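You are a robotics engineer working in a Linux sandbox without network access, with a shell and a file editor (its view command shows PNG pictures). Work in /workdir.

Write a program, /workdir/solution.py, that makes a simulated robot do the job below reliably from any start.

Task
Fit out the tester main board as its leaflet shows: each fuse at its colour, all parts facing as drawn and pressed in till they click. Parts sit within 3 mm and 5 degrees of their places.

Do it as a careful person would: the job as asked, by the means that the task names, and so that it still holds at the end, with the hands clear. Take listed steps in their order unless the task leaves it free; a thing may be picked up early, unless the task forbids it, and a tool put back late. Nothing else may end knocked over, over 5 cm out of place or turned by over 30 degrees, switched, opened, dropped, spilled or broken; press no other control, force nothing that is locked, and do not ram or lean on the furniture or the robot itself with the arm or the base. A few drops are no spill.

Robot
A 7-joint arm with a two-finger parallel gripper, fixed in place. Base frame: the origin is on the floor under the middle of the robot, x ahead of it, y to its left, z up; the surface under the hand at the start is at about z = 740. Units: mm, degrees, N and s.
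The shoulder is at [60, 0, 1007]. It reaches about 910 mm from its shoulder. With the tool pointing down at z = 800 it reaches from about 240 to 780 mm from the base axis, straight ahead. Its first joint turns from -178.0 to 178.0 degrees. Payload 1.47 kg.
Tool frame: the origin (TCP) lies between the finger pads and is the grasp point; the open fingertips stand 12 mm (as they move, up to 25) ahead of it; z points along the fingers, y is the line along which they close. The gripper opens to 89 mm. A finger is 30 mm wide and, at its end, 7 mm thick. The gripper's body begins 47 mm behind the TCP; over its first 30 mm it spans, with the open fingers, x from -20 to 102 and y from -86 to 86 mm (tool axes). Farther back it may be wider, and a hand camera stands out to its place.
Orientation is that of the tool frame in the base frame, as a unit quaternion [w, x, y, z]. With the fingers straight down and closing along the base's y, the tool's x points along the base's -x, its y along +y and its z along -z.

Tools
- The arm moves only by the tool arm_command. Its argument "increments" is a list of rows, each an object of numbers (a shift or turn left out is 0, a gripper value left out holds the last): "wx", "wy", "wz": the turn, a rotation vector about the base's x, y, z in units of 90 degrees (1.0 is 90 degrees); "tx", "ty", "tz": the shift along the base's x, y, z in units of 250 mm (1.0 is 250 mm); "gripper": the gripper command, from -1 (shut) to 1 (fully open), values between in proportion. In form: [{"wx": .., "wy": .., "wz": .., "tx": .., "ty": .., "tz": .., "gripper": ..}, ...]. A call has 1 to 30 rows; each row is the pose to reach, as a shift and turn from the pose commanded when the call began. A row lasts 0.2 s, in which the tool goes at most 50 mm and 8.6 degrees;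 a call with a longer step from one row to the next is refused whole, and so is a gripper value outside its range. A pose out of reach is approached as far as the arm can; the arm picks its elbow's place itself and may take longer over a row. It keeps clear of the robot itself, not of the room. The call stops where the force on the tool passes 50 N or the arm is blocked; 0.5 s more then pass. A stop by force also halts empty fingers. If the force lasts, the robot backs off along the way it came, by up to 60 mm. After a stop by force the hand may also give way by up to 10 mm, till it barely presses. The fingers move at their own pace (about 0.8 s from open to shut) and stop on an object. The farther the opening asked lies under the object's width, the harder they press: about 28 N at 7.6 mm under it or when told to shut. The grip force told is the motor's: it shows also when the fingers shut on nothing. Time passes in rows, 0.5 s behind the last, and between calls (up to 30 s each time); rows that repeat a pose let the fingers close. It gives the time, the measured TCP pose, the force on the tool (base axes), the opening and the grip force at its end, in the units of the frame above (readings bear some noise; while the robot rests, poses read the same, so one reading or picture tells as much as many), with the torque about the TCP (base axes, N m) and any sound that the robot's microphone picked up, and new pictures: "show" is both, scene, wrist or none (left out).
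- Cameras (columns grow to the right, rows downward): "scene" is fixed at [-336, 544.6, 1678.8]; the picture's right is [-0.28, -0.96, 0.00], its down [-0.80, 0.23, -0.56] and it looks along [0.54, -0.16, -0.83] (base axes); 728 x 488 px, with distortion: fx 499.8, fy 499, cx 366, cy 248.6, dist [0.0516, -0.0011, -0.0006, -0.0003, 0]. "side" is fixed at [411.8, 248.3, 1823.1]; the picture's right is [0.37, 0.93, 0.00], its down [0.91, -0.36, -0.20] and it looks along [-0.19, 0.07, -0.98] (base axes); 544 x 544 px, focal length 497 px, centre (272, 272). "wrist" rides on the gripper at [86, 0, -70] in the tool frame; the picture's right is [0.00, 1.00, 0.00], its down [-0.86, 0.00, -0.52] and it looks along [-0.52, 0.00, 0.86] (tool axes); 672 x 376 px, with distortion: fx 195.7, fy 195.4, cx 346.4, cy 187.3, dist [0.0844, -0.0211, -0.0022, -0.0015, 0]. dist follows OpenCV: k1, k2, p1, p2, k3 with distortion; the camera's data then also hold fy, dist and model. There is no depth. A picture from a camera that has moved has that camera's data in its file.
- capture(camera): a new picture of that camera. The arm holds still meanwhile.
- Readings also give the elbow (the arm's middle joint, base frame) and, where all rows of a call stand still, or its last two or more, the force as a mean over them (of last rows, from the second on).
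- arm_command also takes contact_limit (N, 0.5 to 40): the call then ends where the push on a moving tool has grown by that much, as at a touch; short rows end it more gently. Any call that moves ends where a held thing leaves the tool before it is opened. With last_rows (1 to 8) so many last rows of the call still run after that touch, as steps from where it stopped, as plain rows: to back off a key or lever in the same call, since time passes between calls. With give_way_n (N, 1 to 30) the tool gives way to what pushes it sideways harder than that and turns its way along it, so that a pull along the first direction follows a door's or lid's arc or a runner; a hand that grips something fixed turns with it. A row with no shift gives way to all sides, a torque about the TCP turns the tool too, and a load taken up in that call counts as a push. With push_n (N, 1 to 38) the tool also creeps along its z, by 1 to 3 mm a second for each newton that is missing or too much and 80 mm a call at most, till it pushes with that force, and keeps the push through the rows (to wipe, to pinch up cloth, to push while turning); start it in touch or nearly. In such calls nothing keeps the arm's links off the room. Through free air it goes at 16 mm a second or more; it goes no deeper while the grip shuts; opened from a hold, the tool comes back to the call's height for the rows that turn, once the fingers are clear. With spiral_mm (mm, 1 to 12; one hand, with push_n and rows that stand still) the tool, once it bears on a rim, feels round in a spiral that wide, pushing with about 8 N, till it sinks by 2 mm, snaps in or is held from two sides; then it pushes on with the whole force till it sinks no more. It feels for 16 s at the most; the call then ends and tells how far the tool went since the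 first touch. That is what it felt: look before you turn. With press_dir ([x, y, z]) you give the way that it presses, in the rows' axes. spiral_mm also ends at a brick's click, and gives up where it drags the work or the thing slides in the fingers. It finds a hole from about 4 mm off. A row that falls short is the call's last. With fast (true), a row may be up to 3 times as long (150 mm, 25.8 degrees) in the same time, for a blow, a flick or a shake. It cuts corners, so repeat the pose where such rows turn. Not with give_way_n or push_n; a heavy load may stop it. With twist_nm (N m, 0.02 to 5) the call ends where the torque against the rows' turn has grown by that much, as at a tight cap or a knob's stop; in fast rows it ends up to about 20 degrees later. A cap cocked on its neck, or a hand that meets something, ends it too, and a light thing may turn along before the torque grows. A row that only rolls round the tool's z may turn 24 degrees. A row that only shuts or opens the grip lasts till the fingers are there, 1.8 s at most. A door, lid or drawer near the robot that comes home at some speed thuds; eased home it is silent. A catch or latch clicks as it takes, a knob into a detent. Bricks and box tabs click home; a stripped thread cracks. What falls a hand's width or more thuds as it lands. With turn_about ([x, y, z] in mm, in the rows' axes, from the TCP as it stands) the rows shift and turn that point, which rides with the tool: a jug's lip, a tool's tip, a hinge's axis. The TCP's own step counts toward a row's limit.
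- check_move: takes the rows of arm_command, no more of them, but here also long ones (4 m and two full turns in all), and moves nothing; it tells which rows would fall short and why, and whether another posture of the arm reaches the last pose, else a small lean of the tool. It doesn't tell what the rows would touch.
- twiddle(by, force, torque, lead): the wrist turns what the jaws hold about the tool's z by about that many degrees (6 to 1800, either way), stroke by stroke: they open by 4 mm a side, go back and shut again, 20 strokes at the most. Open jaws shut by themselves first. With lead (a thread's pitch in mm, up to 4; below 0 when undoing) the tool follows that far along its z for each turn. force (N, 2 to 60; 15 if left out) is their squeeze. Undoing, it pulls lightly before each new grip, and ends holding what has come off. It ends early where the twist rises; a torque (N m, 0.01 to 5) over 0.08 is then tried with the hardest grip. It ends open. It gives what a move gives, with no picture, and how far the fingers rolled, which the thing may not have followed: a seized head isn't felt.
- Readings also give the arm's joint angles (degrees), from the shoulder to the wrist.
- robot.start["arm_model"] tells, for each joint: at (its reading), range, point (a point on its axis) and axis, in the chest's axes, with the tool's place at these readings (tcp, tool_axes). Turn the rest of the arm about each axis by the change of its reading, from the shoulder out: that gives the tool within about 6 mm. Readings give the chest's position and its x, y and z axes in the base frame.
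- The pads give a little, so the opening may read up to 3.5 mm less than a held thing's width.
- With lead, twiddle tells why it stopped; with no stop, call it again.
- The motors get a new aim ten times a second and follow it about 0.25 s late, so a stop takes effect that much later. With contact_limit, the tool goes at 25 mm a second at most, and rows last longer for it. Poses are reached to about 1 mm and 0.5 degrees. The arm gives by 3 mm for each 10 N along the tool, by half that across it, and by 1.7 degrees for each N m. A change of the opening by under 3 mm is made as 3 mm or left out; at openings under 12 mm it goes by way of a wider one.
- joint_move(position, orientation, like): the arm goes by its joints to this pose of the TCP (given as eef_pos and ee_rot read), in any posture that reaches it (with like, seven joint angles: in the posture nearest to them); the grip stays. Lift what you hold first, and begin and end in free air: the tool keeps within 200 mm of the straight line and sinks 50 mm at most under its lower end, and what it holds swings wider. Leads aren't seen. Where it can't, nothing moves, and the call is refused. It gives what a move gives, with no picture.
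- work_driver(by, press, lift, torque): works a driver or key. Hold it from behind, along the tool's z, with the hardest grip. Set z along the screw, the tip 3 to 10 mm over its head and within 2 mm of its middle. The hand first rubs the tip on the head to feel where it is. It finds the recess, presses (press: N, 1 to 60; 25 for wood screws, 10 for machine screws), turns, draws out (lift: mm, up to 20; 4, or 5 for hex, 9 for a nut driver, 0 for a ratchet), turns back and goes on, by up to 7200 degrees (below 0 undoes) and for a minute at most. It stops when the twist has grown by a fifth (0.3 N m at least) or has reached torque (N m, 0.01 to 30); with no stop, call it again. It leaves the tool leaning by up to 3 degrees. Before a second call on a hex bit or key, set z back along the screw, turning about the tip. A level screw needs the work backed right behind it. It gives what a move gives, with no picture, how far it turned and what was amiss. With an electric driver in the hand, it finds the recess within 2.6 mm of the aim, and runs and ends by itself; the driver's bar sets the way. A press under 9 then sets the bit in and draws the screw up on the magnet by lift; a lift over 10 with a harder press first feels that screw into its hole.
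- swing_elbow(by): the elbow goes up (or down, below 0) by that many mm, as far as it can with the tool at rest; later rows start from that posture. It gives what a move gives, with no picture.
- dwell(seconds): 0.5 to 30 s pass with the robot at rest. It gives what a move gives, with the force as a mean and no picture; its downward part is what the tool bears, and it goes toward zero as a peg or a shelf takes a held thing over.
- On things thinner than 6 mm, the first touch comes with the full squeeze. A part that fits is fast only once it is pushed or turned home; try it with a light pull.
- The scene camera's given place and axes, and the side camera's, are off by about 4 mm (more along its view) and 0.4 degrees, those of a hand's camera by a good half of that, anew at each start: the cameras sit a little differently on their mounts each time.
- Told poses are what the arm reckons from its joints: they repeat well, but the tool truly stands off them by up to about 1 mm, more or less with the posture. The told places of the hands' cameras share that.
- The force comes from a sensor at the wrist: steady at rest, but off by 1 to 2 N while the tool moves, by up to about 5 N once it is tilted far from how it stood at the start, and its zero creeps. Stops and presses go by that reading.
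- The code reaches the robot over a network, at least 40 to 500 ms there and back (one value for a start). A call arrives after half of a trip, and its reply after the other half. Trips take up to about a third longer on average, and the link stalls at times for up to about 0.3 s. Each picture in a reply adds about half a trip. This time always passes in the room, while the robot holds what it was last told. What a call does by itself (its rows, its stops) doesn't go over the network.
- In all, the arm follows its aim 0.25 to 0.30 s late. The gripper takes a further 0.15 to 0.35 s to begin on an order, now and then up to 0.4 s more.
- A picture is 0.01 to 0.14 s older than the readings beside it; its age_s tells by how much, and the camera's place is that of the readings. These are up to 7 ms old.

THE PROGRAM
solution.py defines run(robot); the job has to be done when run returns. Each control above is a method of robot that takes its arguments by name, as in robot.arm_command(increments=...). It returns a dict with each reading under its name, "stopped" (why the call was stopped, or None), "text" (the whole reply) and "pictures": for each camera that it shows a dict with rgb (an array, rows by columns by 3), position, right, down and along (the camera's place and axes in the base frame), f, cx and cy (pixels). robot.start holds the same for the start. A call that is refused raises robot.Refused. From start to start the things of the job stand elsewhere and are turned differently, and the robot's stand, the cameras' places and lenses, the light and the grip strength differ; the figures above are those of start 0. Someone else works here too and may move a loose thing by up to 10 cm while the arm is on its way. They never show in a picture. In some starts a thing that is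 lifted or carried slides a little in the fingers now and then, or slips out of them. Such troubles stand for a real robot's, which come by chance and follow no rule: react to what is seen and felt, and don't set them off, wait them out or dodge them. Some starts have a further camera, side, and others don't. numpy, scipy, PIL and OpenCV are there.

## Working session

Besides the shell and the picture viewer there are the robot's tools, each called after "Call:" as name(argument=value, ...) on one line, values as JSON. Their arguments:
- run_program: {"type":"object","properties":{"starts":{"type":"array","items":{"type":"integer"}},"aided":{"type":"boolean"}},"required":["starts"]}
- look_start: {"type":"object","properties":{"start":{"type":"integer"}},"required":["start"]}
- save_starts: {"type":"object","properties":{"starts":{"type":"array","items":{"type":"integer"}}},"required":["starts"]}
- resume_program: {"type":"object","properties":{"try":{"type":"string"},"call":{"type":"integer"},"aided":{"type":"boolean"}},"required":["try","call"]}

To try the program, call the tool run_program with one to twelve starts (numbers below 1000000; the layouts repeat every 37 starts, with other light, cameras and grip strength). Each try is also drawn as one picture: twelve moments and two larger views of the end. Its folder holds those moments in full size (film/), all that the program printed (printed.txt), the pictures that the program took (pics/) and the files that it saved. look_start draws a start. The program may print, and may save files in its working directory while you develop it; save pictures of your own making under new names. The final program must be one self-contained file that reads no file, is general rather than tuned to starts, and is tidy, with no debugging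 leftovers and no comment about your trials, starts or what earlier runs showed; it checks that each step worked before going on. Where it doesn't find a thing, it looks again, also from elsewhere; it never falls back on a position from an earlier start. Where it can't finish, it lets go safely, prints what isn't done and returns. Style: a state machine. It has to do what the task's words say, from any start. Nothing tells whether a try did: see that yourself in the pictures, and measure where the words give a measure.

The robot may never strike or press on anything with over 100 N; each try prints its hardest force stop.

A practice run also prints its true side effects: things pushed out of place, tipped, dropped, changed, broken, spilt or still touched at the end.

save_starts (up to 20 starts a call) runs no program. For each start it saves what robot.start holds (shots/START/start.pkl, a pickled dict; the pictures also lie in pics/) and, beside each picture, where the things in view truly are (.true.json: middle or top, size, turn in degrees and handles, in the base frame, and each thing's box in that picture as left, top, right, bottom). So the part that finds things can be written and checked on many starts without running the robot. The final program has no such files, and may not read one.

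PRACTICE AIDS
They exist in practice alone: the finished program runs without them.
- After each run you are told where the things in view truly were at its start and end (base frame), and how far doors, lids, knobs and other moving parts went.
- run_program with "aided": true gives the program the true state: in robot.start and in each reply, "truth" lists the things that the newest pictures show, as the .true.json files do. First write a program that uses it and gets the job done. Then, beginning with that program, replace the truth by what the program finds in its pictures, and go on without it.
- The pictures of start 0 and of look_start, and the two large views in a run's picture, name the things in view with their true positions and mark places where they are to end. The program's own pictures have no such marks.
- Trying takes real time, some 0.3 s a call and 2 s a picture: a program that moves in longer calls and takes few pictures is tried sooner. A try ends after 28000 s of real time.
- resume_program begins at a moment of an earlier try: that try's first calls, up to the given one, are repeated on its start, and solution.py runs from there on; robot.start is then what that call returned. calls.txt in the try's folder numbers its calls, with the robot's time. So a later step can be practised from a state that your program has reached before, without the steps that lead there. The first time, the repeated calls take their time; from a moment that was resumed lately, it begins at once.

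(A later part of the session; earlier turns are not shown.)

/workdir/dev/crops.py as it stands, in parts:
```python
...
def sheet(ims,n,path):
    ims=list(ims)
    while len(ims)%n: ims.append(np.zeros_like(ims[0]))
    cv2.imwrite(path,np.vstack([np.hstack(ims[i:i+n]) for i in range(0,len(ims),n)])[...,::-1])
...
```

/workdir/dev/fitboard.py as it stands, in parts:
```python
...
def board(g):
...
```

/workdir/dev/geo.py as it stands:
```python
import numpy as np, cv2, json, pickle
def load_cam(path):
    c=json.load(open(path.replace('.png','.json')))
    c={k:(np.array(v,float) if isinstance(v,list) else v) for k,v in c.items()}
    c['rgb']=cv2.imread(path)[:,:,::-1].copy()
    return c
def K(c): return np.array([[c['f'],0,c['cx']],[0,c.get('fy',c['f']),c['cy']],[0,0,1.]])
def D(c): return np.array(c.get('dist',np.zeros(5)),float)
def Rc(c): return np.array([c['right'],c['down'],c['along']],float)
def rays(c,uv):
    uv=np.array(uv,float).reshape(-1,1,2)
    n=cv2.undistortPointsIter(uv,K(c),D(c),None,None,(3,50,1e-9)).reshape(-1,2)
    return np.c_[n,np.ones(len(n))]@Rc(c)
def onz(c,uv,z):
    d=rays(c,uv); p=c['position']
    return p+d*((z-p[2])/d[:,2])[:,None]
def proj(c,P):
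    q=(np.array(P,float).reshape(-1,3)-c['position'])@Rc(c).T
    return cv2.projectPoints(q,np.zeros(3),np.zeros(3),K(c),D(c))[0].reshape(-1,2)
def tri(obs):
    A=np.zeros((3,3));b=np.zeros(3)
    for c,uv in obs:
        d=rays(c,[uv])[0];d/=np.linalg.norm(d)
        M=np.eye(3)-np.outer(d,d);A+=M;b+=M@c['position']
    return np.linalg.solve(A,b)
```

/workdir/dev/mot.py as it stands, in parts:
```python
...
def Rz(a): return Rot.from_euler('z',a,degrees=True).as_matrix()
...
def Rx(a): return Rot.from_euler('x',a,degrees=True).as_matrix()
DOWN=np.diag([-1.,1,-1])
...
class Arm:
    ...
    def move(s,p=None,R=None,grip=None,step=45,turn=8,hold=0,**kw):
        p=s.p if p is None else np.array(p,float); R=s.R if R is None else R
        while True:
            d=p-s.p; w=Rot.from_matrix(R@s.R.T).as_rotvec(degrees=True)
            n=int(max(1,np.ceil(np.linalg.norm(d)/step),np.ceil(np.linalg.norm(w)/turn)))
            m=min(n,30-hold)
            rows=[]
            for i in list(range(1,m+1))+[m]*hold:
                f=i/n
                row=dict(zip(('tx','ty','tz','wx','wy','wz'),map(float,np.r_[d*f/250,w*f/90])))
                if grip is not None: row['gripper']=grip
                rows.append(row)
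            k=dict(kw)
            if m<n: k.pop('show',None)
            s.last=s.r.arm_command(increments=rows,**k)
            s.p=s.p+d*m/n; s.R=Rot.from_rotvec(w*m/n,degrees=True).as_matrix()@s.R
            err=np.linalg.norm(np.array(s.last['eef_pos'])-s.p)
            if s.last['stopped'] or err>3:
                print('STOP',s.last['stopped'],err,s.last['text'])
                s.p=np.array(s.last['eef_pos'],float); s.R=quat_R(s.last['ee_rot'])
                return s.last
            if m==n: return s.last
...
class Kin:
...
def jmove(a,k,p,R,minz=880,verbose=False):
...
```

View /tmp/a.png

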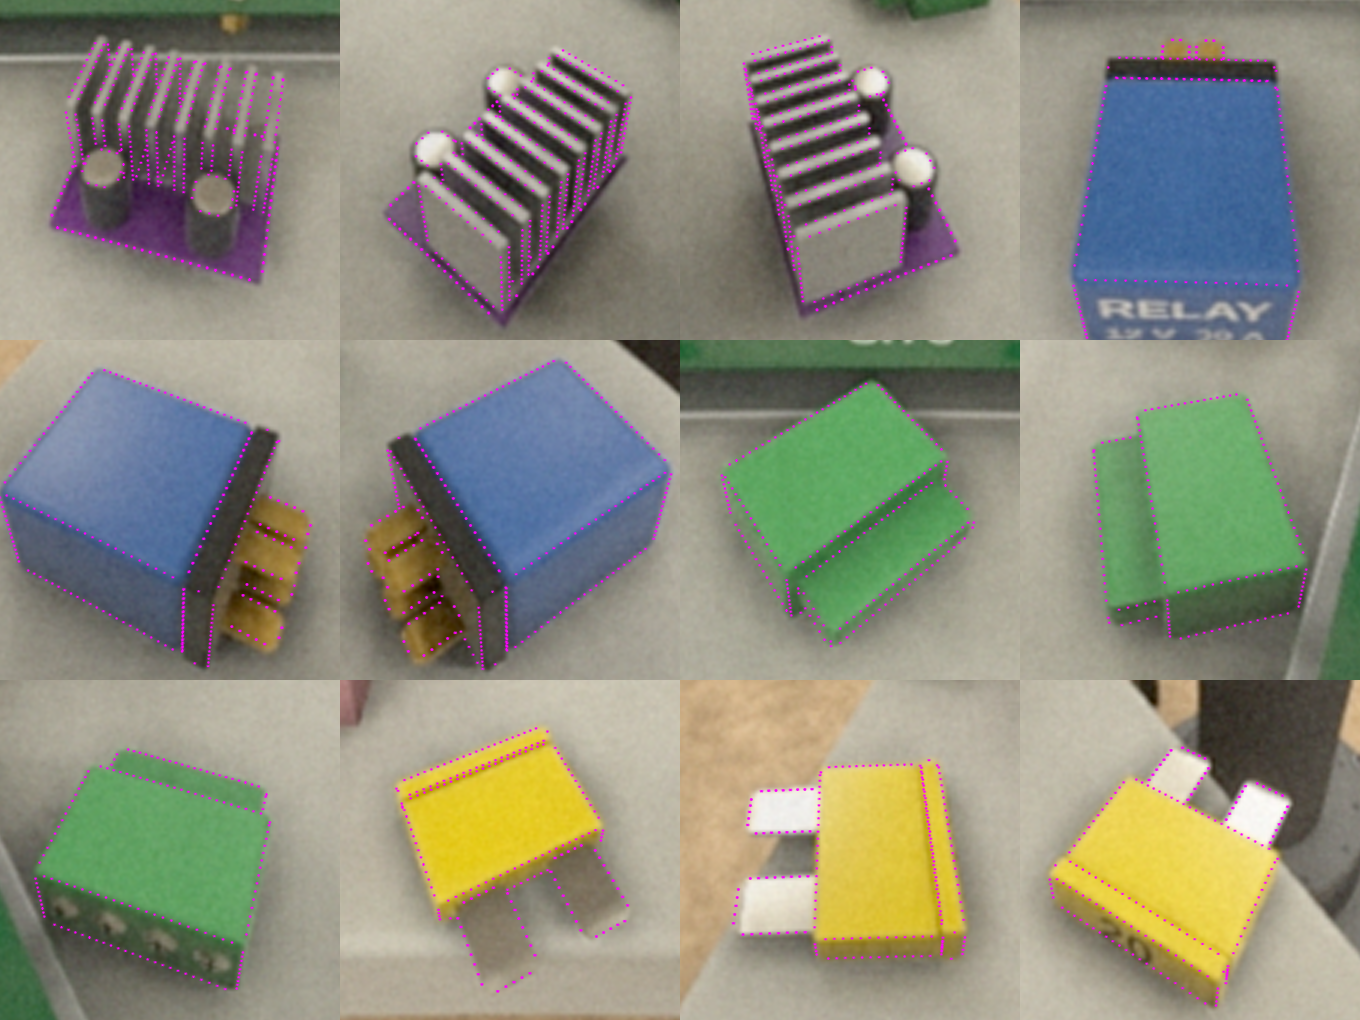

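```bash
cd /workdir
cat > dev/phys.py <<'EOF'
from mot import *
np.set_printoptions(precision=2,suppress=True)
Z=np.array([0,0,1.])
def tip(w): return 12+np.sqrt(55**2-(w/2-8.9)**2)-42.04
def gcmd(w): return float(np.clip(w/44.4-1,-1,1))
class T:
    def __init__(s,robot,board):
        s.a=Arm(robot); s.k=Kin(robot.start); s.r=robot; s.B=Rz(board[3]); s.O=np.array(board[:3]); s.log=[]
    def shot(s,tag):
        r=s.a.move(show='wrist',hold=1); c=r['pictures']['wrist']
        s.log.append(dict(tag=tag,p=r['eef_pos'],q=r['ee_rot'],w=r['grip_width'],pic=c)); pickle.dump(s.log,open('log.pkl','wb'))
        return c['position']-s.a.R@[85.5,0,-70.35]
    def hover(s,p,R,grip=None):
        s.a.move([*s.a.p[:2],max(s.a.p[2],p[2],860)])
        assert jmove(s.a,s.k,[*p[:2],max(p[2],860)],R,minz=830); s.a.p=np.array(s.a.last['eef_pos']); s.a.move(p,grip=grip,hold=2)
        s.off=s.shot('hover')-s.a.p; print('off',s.off,np.array(s.a.last['eef_pos'])-s.a.p,s.a.last['joint angles'])
    def go(s,p,**k): return s.a.move(np.array(p)-s.off,**k)
    def show(s,tag):
        r=s.a.last; extra=[l for l in r['text'].split('\n') if l.split(':')[0] not in ('time','eef_pos','ee_rot','contact_force','torque','grip_width','grasp_force','joint angles','elbow','chest position','chest axes') and not l.startswith('joints allow')]
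        print(tag,s.B.T@(np.array(r['eef_pos'])-s.O),'F',s.B.T@r['contact_force'],'w',r['grip_width'],r['grasp_force'],'t',r['time'],extra)
    def rows(s,d,n,hold=0,**k):
        rows=[dict(zip(('tx','ty','tz'),map(float,np.array(d)*min(i+1,n)/n/250))) for i in range(n+hold)]
        s.a.last=s.r.arm_command(increments=rows,**k)
        s.a.p=np.array(s.a.last['eef_pos']) if s.a.last['stopped'] or 'push_n' in k else s.a.p+d
EOF
cat > solution.py <<'EOF'
import sys,time; sys.path.insert(0,'/workdir/dev')
from phys import *
def run(robot):
    t=T(robot,[258.73,427.25,754.07,-45.0]); a=t.a
    R=Rz(120.2+90)@DOWN; P=np.array([226.25,290.8,740])
    t.hover(P+Z*100,R,gcmd(50)); t.go(P+Z*(13+tip(30)),step=20,hold=1); t.show('down')
    a.move(grip=-1,hold=1); t.show('grip'); t.shot('grip'); t.go(P+Z*100); t.shot('lift'); t.show('lift')
    R=Rz(45)@DOWN; S=t.O+t.B@[4,58,8.5]
    t.hover(S+Z*70,R)
    z0=13+tip(30)
    for d in ((0,3),(0,-3),(3,0),(0,2),(0,-2),(2,0),(0,1.3),(0,-1.3),(0,.7),(0,-.7),(0,0)):
        p=S+t.B@[*d,0]+Z*(z0+3); t.go(p,step=20,hold=1)
        if d==(0,3): t.shot('above')
        t.show('pre'); t.rows(-Z*12,12,contact_limit=3); t.show(str(d)); 
        t.rows(Z*10,2); 
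    t.go(p,hold=1); t.rows(-Z*14,20,contact_limit=15); t.show('15');t.shot('in'); t.rows(-Z*6,10,contact_limit=20); t.show('+20'); t.shot('in')
    a.move(grip=gcmd(45),hold=1); t.show('open'); t.rows(Z*50,4); t.shot('after')
EOF
```

```text
(no output)
```

Call:
run_program(starts=[0])

```text
start 0: the program ran to its end; ended at 91 s after 55 calls; force stops 0; side effects: none; picture: runs/008_start0/film.png
truly, at the start (base frame, mm): load module middle [226.0, 291.0, 754.0], turned 120.0 degrees; load module middle [549.0, 242.0, 754.0], turned 73.0 degrees; load module middle [547.0, 352.0, 754.0], turned -160.0 degrees; load module middle [479.0, 163.0, 754.0], turned -102.0 degrees; blue relay middle [114.0, 381.0, 751.0], turned -46.0 degrees; blue relay middle [-26.0, 624.0, 751.0], turned 116.0 degrees; blue relay middle [305.0, 516.0, 763.0], turned 45.0 degrees; blue relay middle [139.0, 436.0, 765.0], turned -117.0 degrees; green blade fuse middle [-35.0, 465.0, 744.0], turned 119.0 degrees; red blade fuse middle [45.0, 620.0, 765.0], turned -45.0 degrees; yellow blade fuse middle [20.0, 424.0, 744.0], turned 160.0 degrees; orange blade fuse middle [-66.0, 579.0, 744.0], turned 170.0 degrees; green terminal block middle [611.0, 292.0, 747.0], turned -37.0 degrees; green terminal block middle [220.0, 227.0, 747.0], turned -65.0 degrees; green terminal block middle [177.0, 355.0, 747.0], turned 172.0 degrees; green terminal block middle [392.0, 85.0, 747.0], turned -37.0 degrees
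truly, at the end (base frame, mm): load module middle [301.0, 464.0, 777.0], turned -45.0 degrees; load module middle [549.0, 242.0, 754.0], turned 73.0 degrees; load module middle [547.0, 352.0, 754.0], turned -160.0 degrees; load module middle [479.0, 163.0, 754.0], turned -102.0 degrees; blue relay middle [114.0, 381.0, 751.0], turned -46.0 degrees; blue relay middle [-26.0, 624.0, 751.0], turned 116.0 degrees; blue relay middle [305.0, 516.0, 763.0], turned 45.0 degrees; blue relay middle [139.0, 436.0, 765.0], turned -117.0 degrees; green blade fuse middle [-35.0, 465.0, 744.0], turned 119.0 degrees; red blade fuse middle [45.0, 620.0, 765.0], turned -45.0 degrees; yellow blade fuse middle [20.0, 424.0, 744.0], turned 160.0 degrees; orange blade fuse middle [-66.0, 579.0, 744.0], turned 170.0 degrees; green terminal block middle [611.0, 292.0, 747.0], turned -37.0 degrees; green terminal block middle [220.0, 227.0, 747.0], turned -65.0 degrees; green terminal block middle [177.0, 355.0, 747.0], turned 172.0 degrees; green terminal block middle [392.0, 85.0, 747.0], turned -37.0 degrees
21 -0.07 -0.1 ] w 30.0 28.0 t 58.0 []
(0, -1.3) [ 3.2  56.72 46.43] F [-0.21 -0.35  0.2 ] w 30.0 27.4 t 60.0 ["stopped in row 6: the force on the tool changed by as much as was asked; the commanded pose now lies on the row's line, as far along as the tool got"]
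pre [ 4.75 57.86 48.23] F [-0.35 -0.07 -0.2 ] w 30.0 28.2 t 62.4 []
(0, 0.7) [ 4.33 58.85 46.03] F [-0.49  1.06  0.5 ] w 30.0 28.0 t 64.5 ["stopped in row 6: the force on the tool changed by as much as was asked; the commanded pose now lies on the row's line, as far along as the tool got"]
pre [ 3.62 55.17 49.43] F [ 0.07 -0.07 -0.2 ] w 30.0 27.7 t 66.9 []
(0, -0.7) [ 3.48 56.02 46.23] F [-0.28 -0.28  0.3 ] w 30.0 28.3 t 68.9 ["stopped in row 6: the force on the tool changed by as much as was asked; the commanded pose now lies on the row's line, as far along as the tool got"]
pre [ 4.12 57.5  49.23] F [-0.21 -0.07 -0.3 ] w 30.0 27.8 t 71.3 []
(0, 0) [ 3.83 58.49 46.33] F [-0.42  2.97  0.7 ] w 30.0 28.2 t 73.3 ["stopped in row 6: the force on the tool changed by as much as was asked; the commanded pose now lies on the row's line, as far along as the tool got"]
15 [ 3.62 57.01 46.33] F [-0.28  0.28  0.5 ] w 30.0 28.2 t 79.8 ["stopped in row 16: the force on the tool changed by as much as was asked; the commanded pose now lies on the row's line, as far along as the tool got"]
+20 [ 3.62 56.72 46.23] F [ 0.85 -3.25 10.5 ] w 30.0 27.4 t 84.0 []
STOP None 5.906775770248922 time: 85.2
eef_pos: [301.4, 464.8, 800.3]
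ee_rot: [0.0, -0.381, 0.925, 0.0]
contact_force: [-1.7, -2.8, 10.5]
mean force: [-1.64, -2.92, 10.52]
torque: [-0.21, 0.14, 0.01]
grip_width: 30.0
grasp_force: 27.6
joint angles: [50.9, 24.0, 12.3, 115.4, -7.6, 41.3, -157.0]
elbow: [156.1, 136.2, 1254.0]
joints allow a turn about the tool's z of: [360.0, -50.0]
chest position: [0.0, -0.1, 1007.0]
chest axes: [[1.0, 0.0, 0.0001], [0.0, 1.0, 0.0002], [-0.0001, -0.0002, 1.0]]
open [ 3.62 56.58 46.23] F [-0.21 -0.07 -0.2 ] w 44.7 0.0 t 87.4 ['mean force: [-0.13, 0.13, -0.11]']
STOP None 6.153048025165975 time: 90.3
eef_pos: [301.8, 464.1, 844.2]
ee_rot: [0.0, -0.38, 0.925, -0.001]
contact_force: [-0.1, 0.2, -0.3]
mean force: [-0.06, 0.19, -0.31]
torque: [-0.02, -0.02, 0.0]
grip_width: 44.7
grasp_force: 0.0
joint angles: [49.6, 19.2, 13.7, 114.2, -6.2, 47.3, -157.9]
elbow: [144.0, 118.0, 1267.1]
joints allow a turn about the tool's z of: [360.0, -20.0]
chest position: [0.1, 0.1, 1007.0]
chest axes: [[1.0, 0.0, 0.0], [0.0, 1.0, 0.0], [0.0, 0.0, 1.0]]
```

```bash
cd /workdir/dev; head -24 ../runs/008_start0/printed.txt | cut -c1-150; python3 -c "
from crops import *
log=pickle.load(open('../runs/008_start0/log.pkl','rb'))
print([e['tag'] for e in log])
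sheet([cv2.resize((255*(log[i]['pic']['rgb']/255.)**.7).astype(np.uint8)[::-1,::-1][90:250,230:420],None,fx=2.6,fy=2.6,interpolation=cv2.INTER_CUBIC) for i in (1,2,4,5,6,7)],3,'/tmp/a.png')
"
```

```text
off [ 1.15 -0.01 -0.05] [0.05 0.   0.  ] [54.7, -13.4, 5.7, 154.3, 2.3, 39.1, 28.2]
down [  73.27 -119.98   23.43] F [-0.07 -0.07  0.  ] w 50.1 0.0 t 9.9 []
grip [  73.2  -120.05   23.53] F [0.  0.  0.1] w 30.0 28.2 t 11.7 ['mean force: [-0.09, 0.0, 0.08]']
lift [  72.85 -119.84   85.93] F [-0.28 -0.   -0.4 ] w 30.0 27.8 t 15.5 ['mean force: [-0.24, 0.22, -0.44]']
off [0.49 0.12 0.28] [0.13 0.17 0.13] [54.4, 20.4, 8.6, 114.3, -4.3, 45.6, -159.3]
pre [ 3.76 61.39 49.13] F [-0.35  0.21 -0.2 ] w 30.0 27.9 t 27.0 ['mean force: [-0.18, 0.4, -0.21]']
(0, 3) [ 3.55 61.46 45.93] F [-0.07 -0.21  0.2 ] w 30.0 28.1 t 29.1 ["stopped in row 6: the force on the tool changed by as much as was asked; the com
pre [ 4.04 53.75 49.23] F [-0.07 -0.07  0.  ] w 30.0 27.5 t 31.5 []
(0, -3) [ 3.76 54.18 46.13] F [-0.07  0.35  0.6 ] w 30.0 28.1 t 33.6 ["stopped in row 6: the force on the tool changed by as much as was asked; the co
pre [ 6.73 57.71 48.53] F [-0.35  0.07  0.  ] w 30.0 26.9 t 36.0 []
(3, 0) [ 6.59 58.   46.23] F [-0.21 -0.35  0.2 ] w 30.0 27.9 t 38.0 ["stopped in row 6: the force on the tool changed by as much as was asked; the com
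pre [ 3.62 58.99 48.93] F [-0.21  0.21 -0.6 ] w 30.0 28.1 t 40.4 []
(0, 2) [ 3.48 58.99 46.13] F [-0.14  0.14  0.4 ] w 30.0 27.7 t 42.3 ["stopped in row 6: the force on the tool changed by as much as was asked; the com
pre [ 4.26 55.38 49.23] F [-0.    0.28 -0.5 ] w 30.0 28.6 t 44.8 []
(0, -2) [ 4.33 55.73 46.33] F [-0.14 -0.14  0.4 ] w 30.0 27.7 t 46.7 ["stopped in row 6: the force on the tool changed by as much as was asked; the co
pre [ 5.39 57.22 48.53] F [-0.07  0.07 -0.1 ] w 30.0 27.6 t 49.1 []
(2, 0) [ 5.18 57.57 46.03] F [-0.35  0.21  0.  ] w 30.0 28.5 t 51.1 ["stopped in row 6: the force on the tool changed by as much as was asked; the com
pre [ 4.33 58.7  48.93] F [-0.35 -0.07  0.  ] w 30.0 28.1 t 53.5 []
(0, 1.3) [ 4.04 58.99 45.83] F [-0.28 -0.    0.7 ] w 30.0 28.1 t 55.6 ["stopped in row 6: the force on the tool changed by as much as was asked; the c
pre [ 3.34 55.73 48.43] F [-0.21 -0.07 -0.1 ] w 30.0 28.0 t 58.0 []
(0, -1.3) [ 3.2  56.72 46.43] F [-0.21 -0.35  0.2 ] w 30.0 27.4 t 60.0 ["stopped in row 6: the force on the tool changed by as much as was asked; the 
pre [ 4.75 57.86 48.23] F [-0.35 -0.07 -0.2 ] w 30.0 28.2 t 62.4 []
(0, 0.7) [ 4.33 58.85 46.03] F [-0.49  1.06  0.5 ] w 30.0 28.0 t 64.5 ["stopped in row 6: the force on the tool changed by as much as was asked; the c
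pre [ 3.62 55.17 49.43] F [ 0.07 -0.07 -0.2 ] w 30.0 27.7 t 66.9 []
['hover', 'grip', 'lift', 'hover', 'above', 'in', 'in', 'after']
```

View /tmp/a.png

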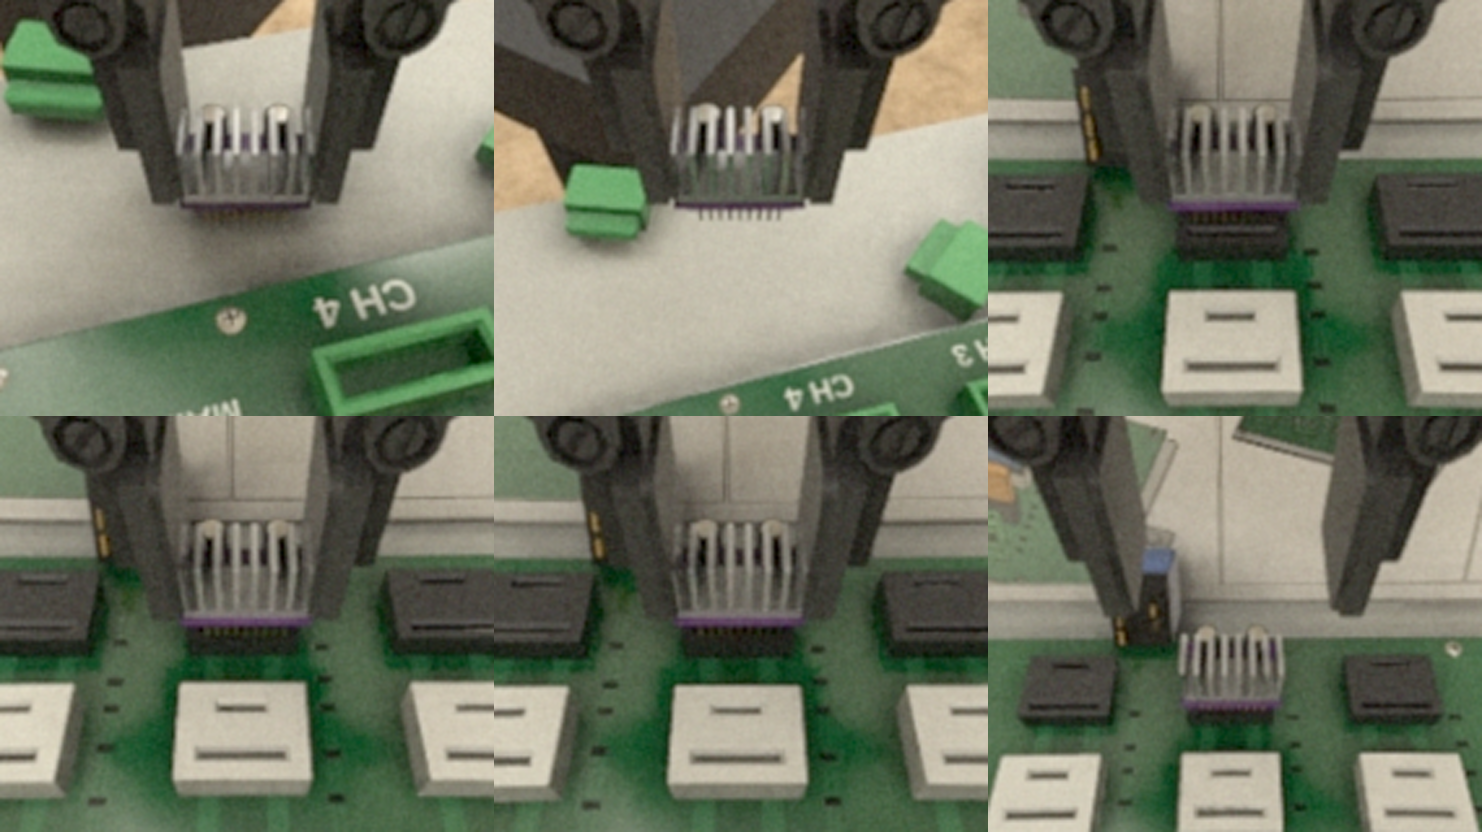

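```bash
cd /workdir; cat >> dev/phys.py <<'EOF'
def exact(t,p,n=3):
    a=t.a
    for i in range(n):
        e=np.array(p)-t.off-a.last['eef_pos']
        if np.linalg.norm(e[:2])<.25 and abs(e[2])<.6: break
        t.rows(e,int(np.linalg.norm(e)/20)+1,hold=1); t.show('  ex')
    a.p=np.array(a.last['eef_pos'])
EOF
cat > solution.py <<'EOF'
import sys,time; sys.path.insert(0,'/workdir/dev')
from phys import *
def run(robot):
    t=T(robot,[258.73,427.25,754.07,-45.0]); a=t.a
    for P,yaw,x,mode in (([226.25,290.8,740],120.2,4,'plain'),([479,163,740],-102,60,'spiral'),([549,242,740],73,-108,'scan')):
        P=np.array(P); R=Rz(yaw+90)@DOWN
        t.hover(P+Z*100,R,gcmd(50)); t.go(P+Z*(13+tip(30)),step=20,hold=1); t.show('down')
        a.move(grip=-1,hold=1); t.go(P+Z*100)
        R=Rz(45)@DOWN; S=t.O+t.B@[x,58,8.5]
        t.hover(S+Z*70,R)
        z0=13+tip(30)
        if mode=='plain':
            exact(t,S+Z*(z0+2)); t.shot('above')
            for i in range(7): t.rows(-Z*2,2,hold=1); t.show('push')
        if mode=='spiral':
            exact(t,S+Z*(z0+2)+t.B@[1.5,1.5,0]); t.shot('above')
            t.rows(Z*0,5,push_n=25,spiral_mm=3); t.show('spiral')
            t.rows(Z*0,8,push_n=30); t.show('push')
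        if mode=='scan':
            exact(t,S+Z*(z0+2)+t.B@[0,-2.5,0]); t.shot('above')
            t.rows(-Z*3.5,3,hold=1); t.show('push')
            for i in range(12): t.rows(t.B@[0,.5,0],1,hold=1); t.show('scan')
            for i in range(6): t.rows(-Z*2,2,hold=1); t.show('push')
        t.shot('in')
        a.p=np.array(a.last['eef_pos']); a.move(grip=gcmd(45),hold=1); t.show('open'); t.rows(Z*50,4); a.p=np.array(a.last['eef_pos']); t.shot('after')
EOF
sed -i "s/print('STOP',s.last\['stopped'\],err,s.last\['text'\])/print('STOP',s.last['stopped'],round(err,1))/" dev/mot.py; sed -i "s/l.split(':')\[0\] not in ('time',/l.split(':')[0] not in ('time','mean force',/" dev/phys.py
```

```text
(no output)
```

Call:
run_program(starts=[0])

```text
start 0: the program ran to its end; ended at 143 s after 85 calls; force stops 0; side effects: none; picture: runs/009_start0/film.png
truly, at the start (base frame, mm): load module middle [226.0, 291.0, 754.0], turned 120.0 degrees; load module middle [549.0, 242.0, 754.0], turned 73.0 degrees; load module middle [547.0, 352.0, 754.0], turned -160.0 degrees; load module middle [479.0, 163.0, 754.0], turned -102.0 degrees; blue relay middle [114.0, 381.0, 751.0], turned -46.0 degrees; blue relay middle [-26.0, 624.0, 751.0], turned 116.0 degrees; blue relay middle [305.0, 516.0, 763.0], turned 45.0 degrees; blue relay middle [139.0, 436.0, 765.0], turned -117.0 degrees; green blade fuse middle [-35.0, 465.0, 744.0], turned 119.0 degrees; red blade fuse middle [45.0, 620.0, 765.0], turned -45.0 degrees; yellow blade fuse middle [20.0, 424.0, 744.0], turned 160.0 degrees; orange blade fuse middle [-66.0, 579.0, 744.0], turned 170.0 degrees; green terminal block middle [611.0, 292.0, 747.0], turned -37.0 degrees; green terminal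 block middle [220.0, 227.0, 747.0], turned -65.0 degrees; green terminal block middle [177.0, 355.0, 747.0], turned 172.0 degrees; green terminal block middle [392.0, 85.0, 747.0], turned -37.0 degrees
truly, at the end (base frame, mm): load module middle [302.0, 466.0, 770.0], turned -45.0 degrees; load module middle [222.0, 546.0, 770.0], turned -45.0 degrees; load module middle [547.0, 352.0, 754.0], turned -160.0 degrees; load module middle [342.0, 426.0, 770.0], turned -45.0 degrees; blue relay middle [114.0, 381.0, 751.0], turned -46.0 degrees; blue relay middle [-26.0, 624.0, 751.0], turned 116.0 degrees; blue relay middle [305.0, 516.0, 763.0], turned 45.0 degrees; blue relay middle [139.0, 436.0, 765.0], turned -117.0 degrees; green blade fuse middle [-35.0, 465.0, 744.0], turned 119.0 degrees; red blade fuse middle [45.0, 620.0, 765.0], turned -45.0 degrees; yellow blade fuse middle [20.0, 424.0, 744.0], turned 160.0 degrees; orange blade fuse middle [-66.0, 579.0, 744.0], turned 170.0 degrees; green terminal block middle [611.0, 292.0, 747.0], turned -37.0 degrees; green terminal block middle [220.0, 227.0, 747.0], turned -65.0 degrees; green terminal block middle [177.0, 355.0, 747.0], turned 172.0 degrees; green terminal block middle [392.0, 85.0, 747.0], turned -37.0 degrees
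 t 64.1 []
spiral [59.34 56.72 38.73] F [-0.99  1.84  1.7 ] w 30.0 28.1 t 74.5 ['the tool went since the first touch: [-4.0, -2.3, -7.2]', 'heard: snap', 'stopped in row 5: it sank and bears again, or is held from two sides; the commanded pose is now the measured one']
push [59.27 56.79 38.63] F [  3.54 -12.45  29.1 ] w 30.0 27.3 t 76.9 []
open [59.41 56.79 38.73] F [-0.21  0.21  0.  ] w 44.7 0.0 t 80.7 []
off [ 0.24 -0.5   0.05] [-0.4  0.   0.2] [29.4, 22.8, -3.3, 108.8, 1.6, 48.5, 42.5]
STOP None 5.1
down [334.62  77.16  27.73] F [-2.33  0.07  6.2 ] w 50.7 1.5 t 94.4 []
STOP None 3.0
STOP None 8.5
off [-0.42 -0.17  0.58] [-0.87  0.07  0.13] [67.7, 27.6, 6.4, 102.9, -3.7, 49.7, -149.0]
  ex [-108.46   56.51   51.83] F [ 0.28 -1.41  6.7 ] w 30.0 27.8 t 107.6 []
  ex [-108.53   56.58   50.93] F [ 0.49 -2.62 11.1 ] w 30.0 27.7 t 108.8 []
  ex [-108.46   56.65   49.43] F [ 0.78 -2.62 13.6 ] w 30.0 27.9 t 110.0 []
push [-108.39   56.44   46.63] F [ 0.78 -2.9  15.4 ] w 30.0 27.8 t 113.1 ['heard: snap']
scan [-108.39   56.44   46.63] F [ 0.71 -2.83 15.5 ] w 30.0 28.2 t 114.3 []
scan [-108.39   56.58   46.53] F [ 0.78 -4.74 16.5 ] w 30.0 28.2 t 115.5 []
scan [-108.46   56.65   46.53] F [ 0.78 -4.74 16.4 ] w 30.0 28.2 t 116.8 []
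scan [-108.53   56.87   46.43] F [ 1.48 -6.15 17.  ] w 30.0 27.8 t 118.0 []
scan [-108.53   56.87   46.43] F [ 1.48 -6.15 16.9 ] w 30.0 28.2 t 119.2 []
scan [-108.53   57.01   46.33] F [ 0.78 -6.72 17.1 ] w 30.0 27.6 t 120.5 []
scan [-109.09   57.29   45.93] F [ 1.7  -8.77 17.8 ] w 30.0 27.5 t 121.7 []
scan [-109.09   57.29   45.93] F [ 1.63 -8.84 17.6 ] w 30.0 28.1 t 122.9 []
scan [-109.16   57.5    45.83] F [  2.05 -11.1   17.5 ] w 30.0 27.5 t 124.1 []
scan [-109.16   57.5    45.83] F [  1.98 -11.03  17.3 ] w 30.0 27.6 t 125.3 []
scan [-109.16   57.5    45.83] F [  1.84 -11.03  17.3 ] w 30.0 27.9 t 126.5 []
scan [-109.3    57.64   45.73] F [  2.97 -13.29  18.3 ] w 30.0 27.9 t 127.7 []
push [-109.38   57.71   45.73] F [  4.17 -15.49  22.1 ] w 30.0 27.8 t 129.1 []
push [-109.3    57.78   45.63] F [  4.53 -17.54  25.4 ] w 30.0 27.8 t 130.5 []
push [-109.45   58.07   45.43] F [  5.23 -18.53  27.8 ] w 30.0 28.0 t 132.0 []
push [-109.45   58.21   45.13] F [  5.73 -17.75  29.7 ] w 30.0 27.9 t 133.4 []
push [-109.16   58.77   43.73] F [  5.66 -18.1   31.5 ] w 30.0 28.1 t 134.8 []
push [-109.16   59.76   42.03] F [  5.44 -16.9   31.6 ] w 30.0 27.8 t 136.2 []
STOP None 8.6
open [-109.16   59.76   42.13] F [-0.42 -0.14  0.2 ] w 44.7 0.1 t 140.0 []
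```

```bash
cd /workdir/dev; head -26 ../runs/009_start0/printed.txt | cut -c1-150; python3 -c "
from crops import *
log=pickle.load(open('../runs/009_start0/log.pkl','rb'))
print([e['tag'] for e in log])
sheet([cv2.resize((255*(log[i]['pic']['rgb']/255.)**.7).astype(np.uint8)[::-1,::-1][90:250,230:420],None,fx=2.2,fy=2.2,interpolation=cv2.INTER_CUBIC) for i in (2,3,4,12,13,14)],3,'/tmp/a.png')
"
```

```text
off [ 0.05  0.49 -0.15] [-0.75  0.2  -0.3 ] [54.4, -13.4, 6.2, 154.3, 2.3, 39.1, 28.3]
down [  73.13 -119.42   23.43] F [0.07 0.07 0.  ] w 50.1 0.0 t 10.0 []
off [ 0.29 -0.88  0.58] [-0.27 -0.53  0.63] [54.7, 20.2, 8.2, 114.5, -3.8, 45.6, -159.8]
  ex [ 3.69 58.49 46.83] F [ 0.07 -0.07 -0.3 ] w 30.0 27.8 t 23.2 []
  ex [ 2.84 58.07 47.83] F [-0.07 -0.07  0.  ] w 30.0 27.8 t 24.4 []
  ex [ 3.41 59.48 48.03] F [-0.14 -0.   -0.2 ] w 30.0 28.2 t 25.6 []
push [ 3.2  58.85 46.13] F [ 0.   -0.71  1.5 ] w 30.0 28.0 t 28.4 []
push [ 2.91 58.99 45.33] F [ 0.21 -1.06  3.6 ] w 30.0 27.4 t 29.8 []
push [ 2.56 58.77 44.63] F [ 0.78 -2.33  6.  ] w 30.0 28.1 t 31.2 []
push [ 2.77 58.99 43.93] F [ 1.27 -4.1   9.6 ] w 30.0 28.2 t 32.6 []
push [ 2.77 58.99 43.93] F [ 1.7  -5.23 12.1 ] w 30.0 28.3 t 34.0 []
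push [ 2.63 58.85 42.43] F [ 1.84 -5.94 13.4 ] w 30.0 28.4 t 35.4 []
push [ 2.91 58.85 38.73] F [ 1.56 -4.95 11.4 ] w 30.0 28.1 t 36.8 ['heard: snap']
STOP None 4.8
open [ 2.91 58.85 38.73] F [-0.21  0.49 -0.2 ] w 44.7 0.0 t 40.5 []
off [0.43 0.72 0.05] [ 0.1  1.3 -0.2] [28.5, 7.2, -7.2, 131.2, 1.5, 41.6, -147.7]
down [342.25 -31.45  23.33] F [-0.    0.28 -0.2 ] w 50.1 0.1 t 51.1 []
off [-0.01 -0.58 -0.42] [-0.37 -0.14 -0.07] [17.5, 23.3, 41.4, 117.3, -21.0, 46.6, -153.7]
  ex [60.54 60.19 48.53] F [-0.    0.28 -0.2 ] w 30.0 28.3 t 61.6 []
  ex [61.96 59.91 48.63] F [-0.21  0.21 -0.2 ] w 30.0 28.2 t 62.9 []
  ex [60.75 60.12 48.43] F [-0.21  0.35  0.  ] w 30.0 28.1 t 64.1 []
spiral [59.34 56.72 38.73] F [-0.99  1.84  1.7 ] w 30.0 28.1 t 74.5 ['the tool went since the first touch: [-4.0, -2.3, -7.2]', 'heard: snap', 'stoppe
push [59.27 56.79 38.63] F [  3.54 -12.45  29.1 ] w 30.0 27.3 t 76.9 []
open [59.41 56.79 38.73] F [-0.21  0.21  0.  ] w 44.7 0.0 t 80.7 []
off [ 0.24 -0.5   0.05] [-0.4  0.   0.2] [29.4, 22.8, -3.3, 108.8, 1.6, 48.5, 42.5]
STOP None 5.1
['hover', 'hover', 'above', 'in', 'after', 'hover', 'hover', 'above', 'in', 'after', 'hover', 'hover', 'above', 'in', 'after']
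```

View /tmp/a.png

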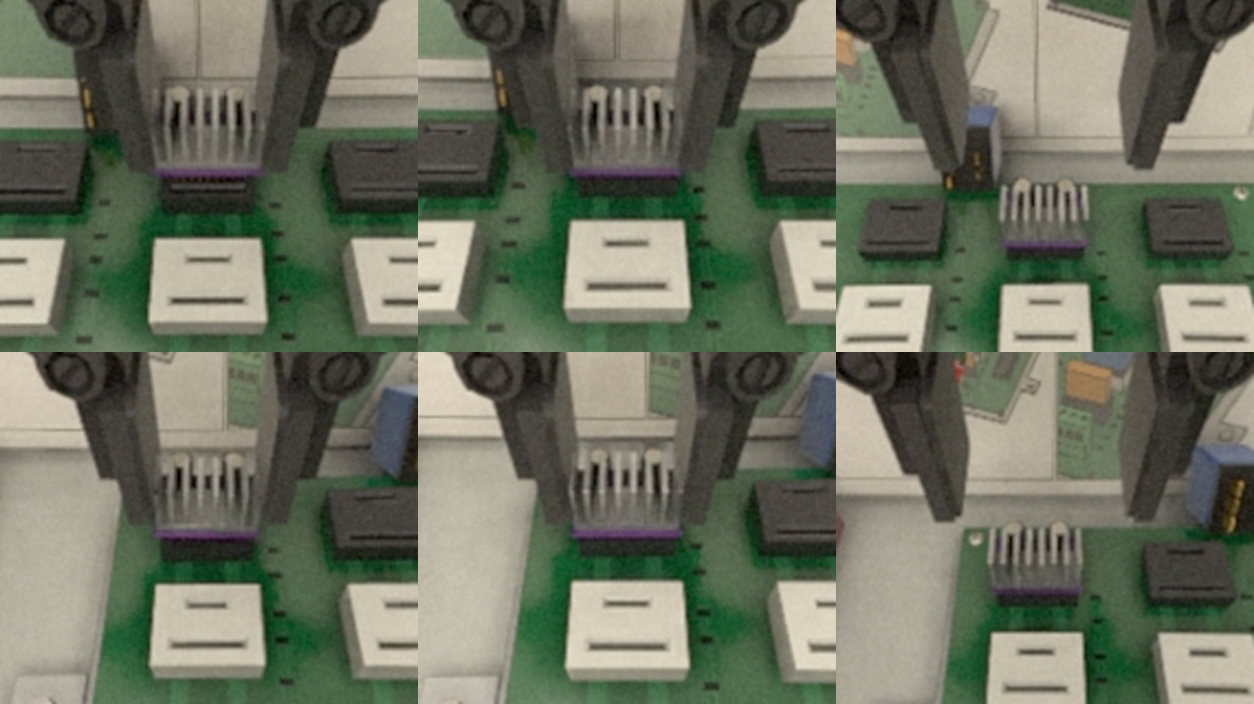

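```bash
cd /workdir; ls; ls dev src runs; wc -l dev/*.py
```

```text
dev
pics
runs
shots
solution.py
src
start0
dev:
__pycache__
core0.py
crops.py
fitboard.py
fitparts.py
geo.py
grip.py
grip2.py
leaf.py
mot.py
orth.py
phys.py

runs:
002_start1
004_start0
005_start0
006_start8
007_start11
008_start0
009_start0

src:
   79 dev/core0.py
   23 dev/crops.py
   41 dev/fitboard.py
   44 dev/fitparts.py
   25 dev/geo.py
   17 dev/grip.py
   21 dev/grip2.py
   15 dev/leaf.py
   81 dev/mot.py
   24 dev/orth.py
   31 dev/phys.py
  401 total
```

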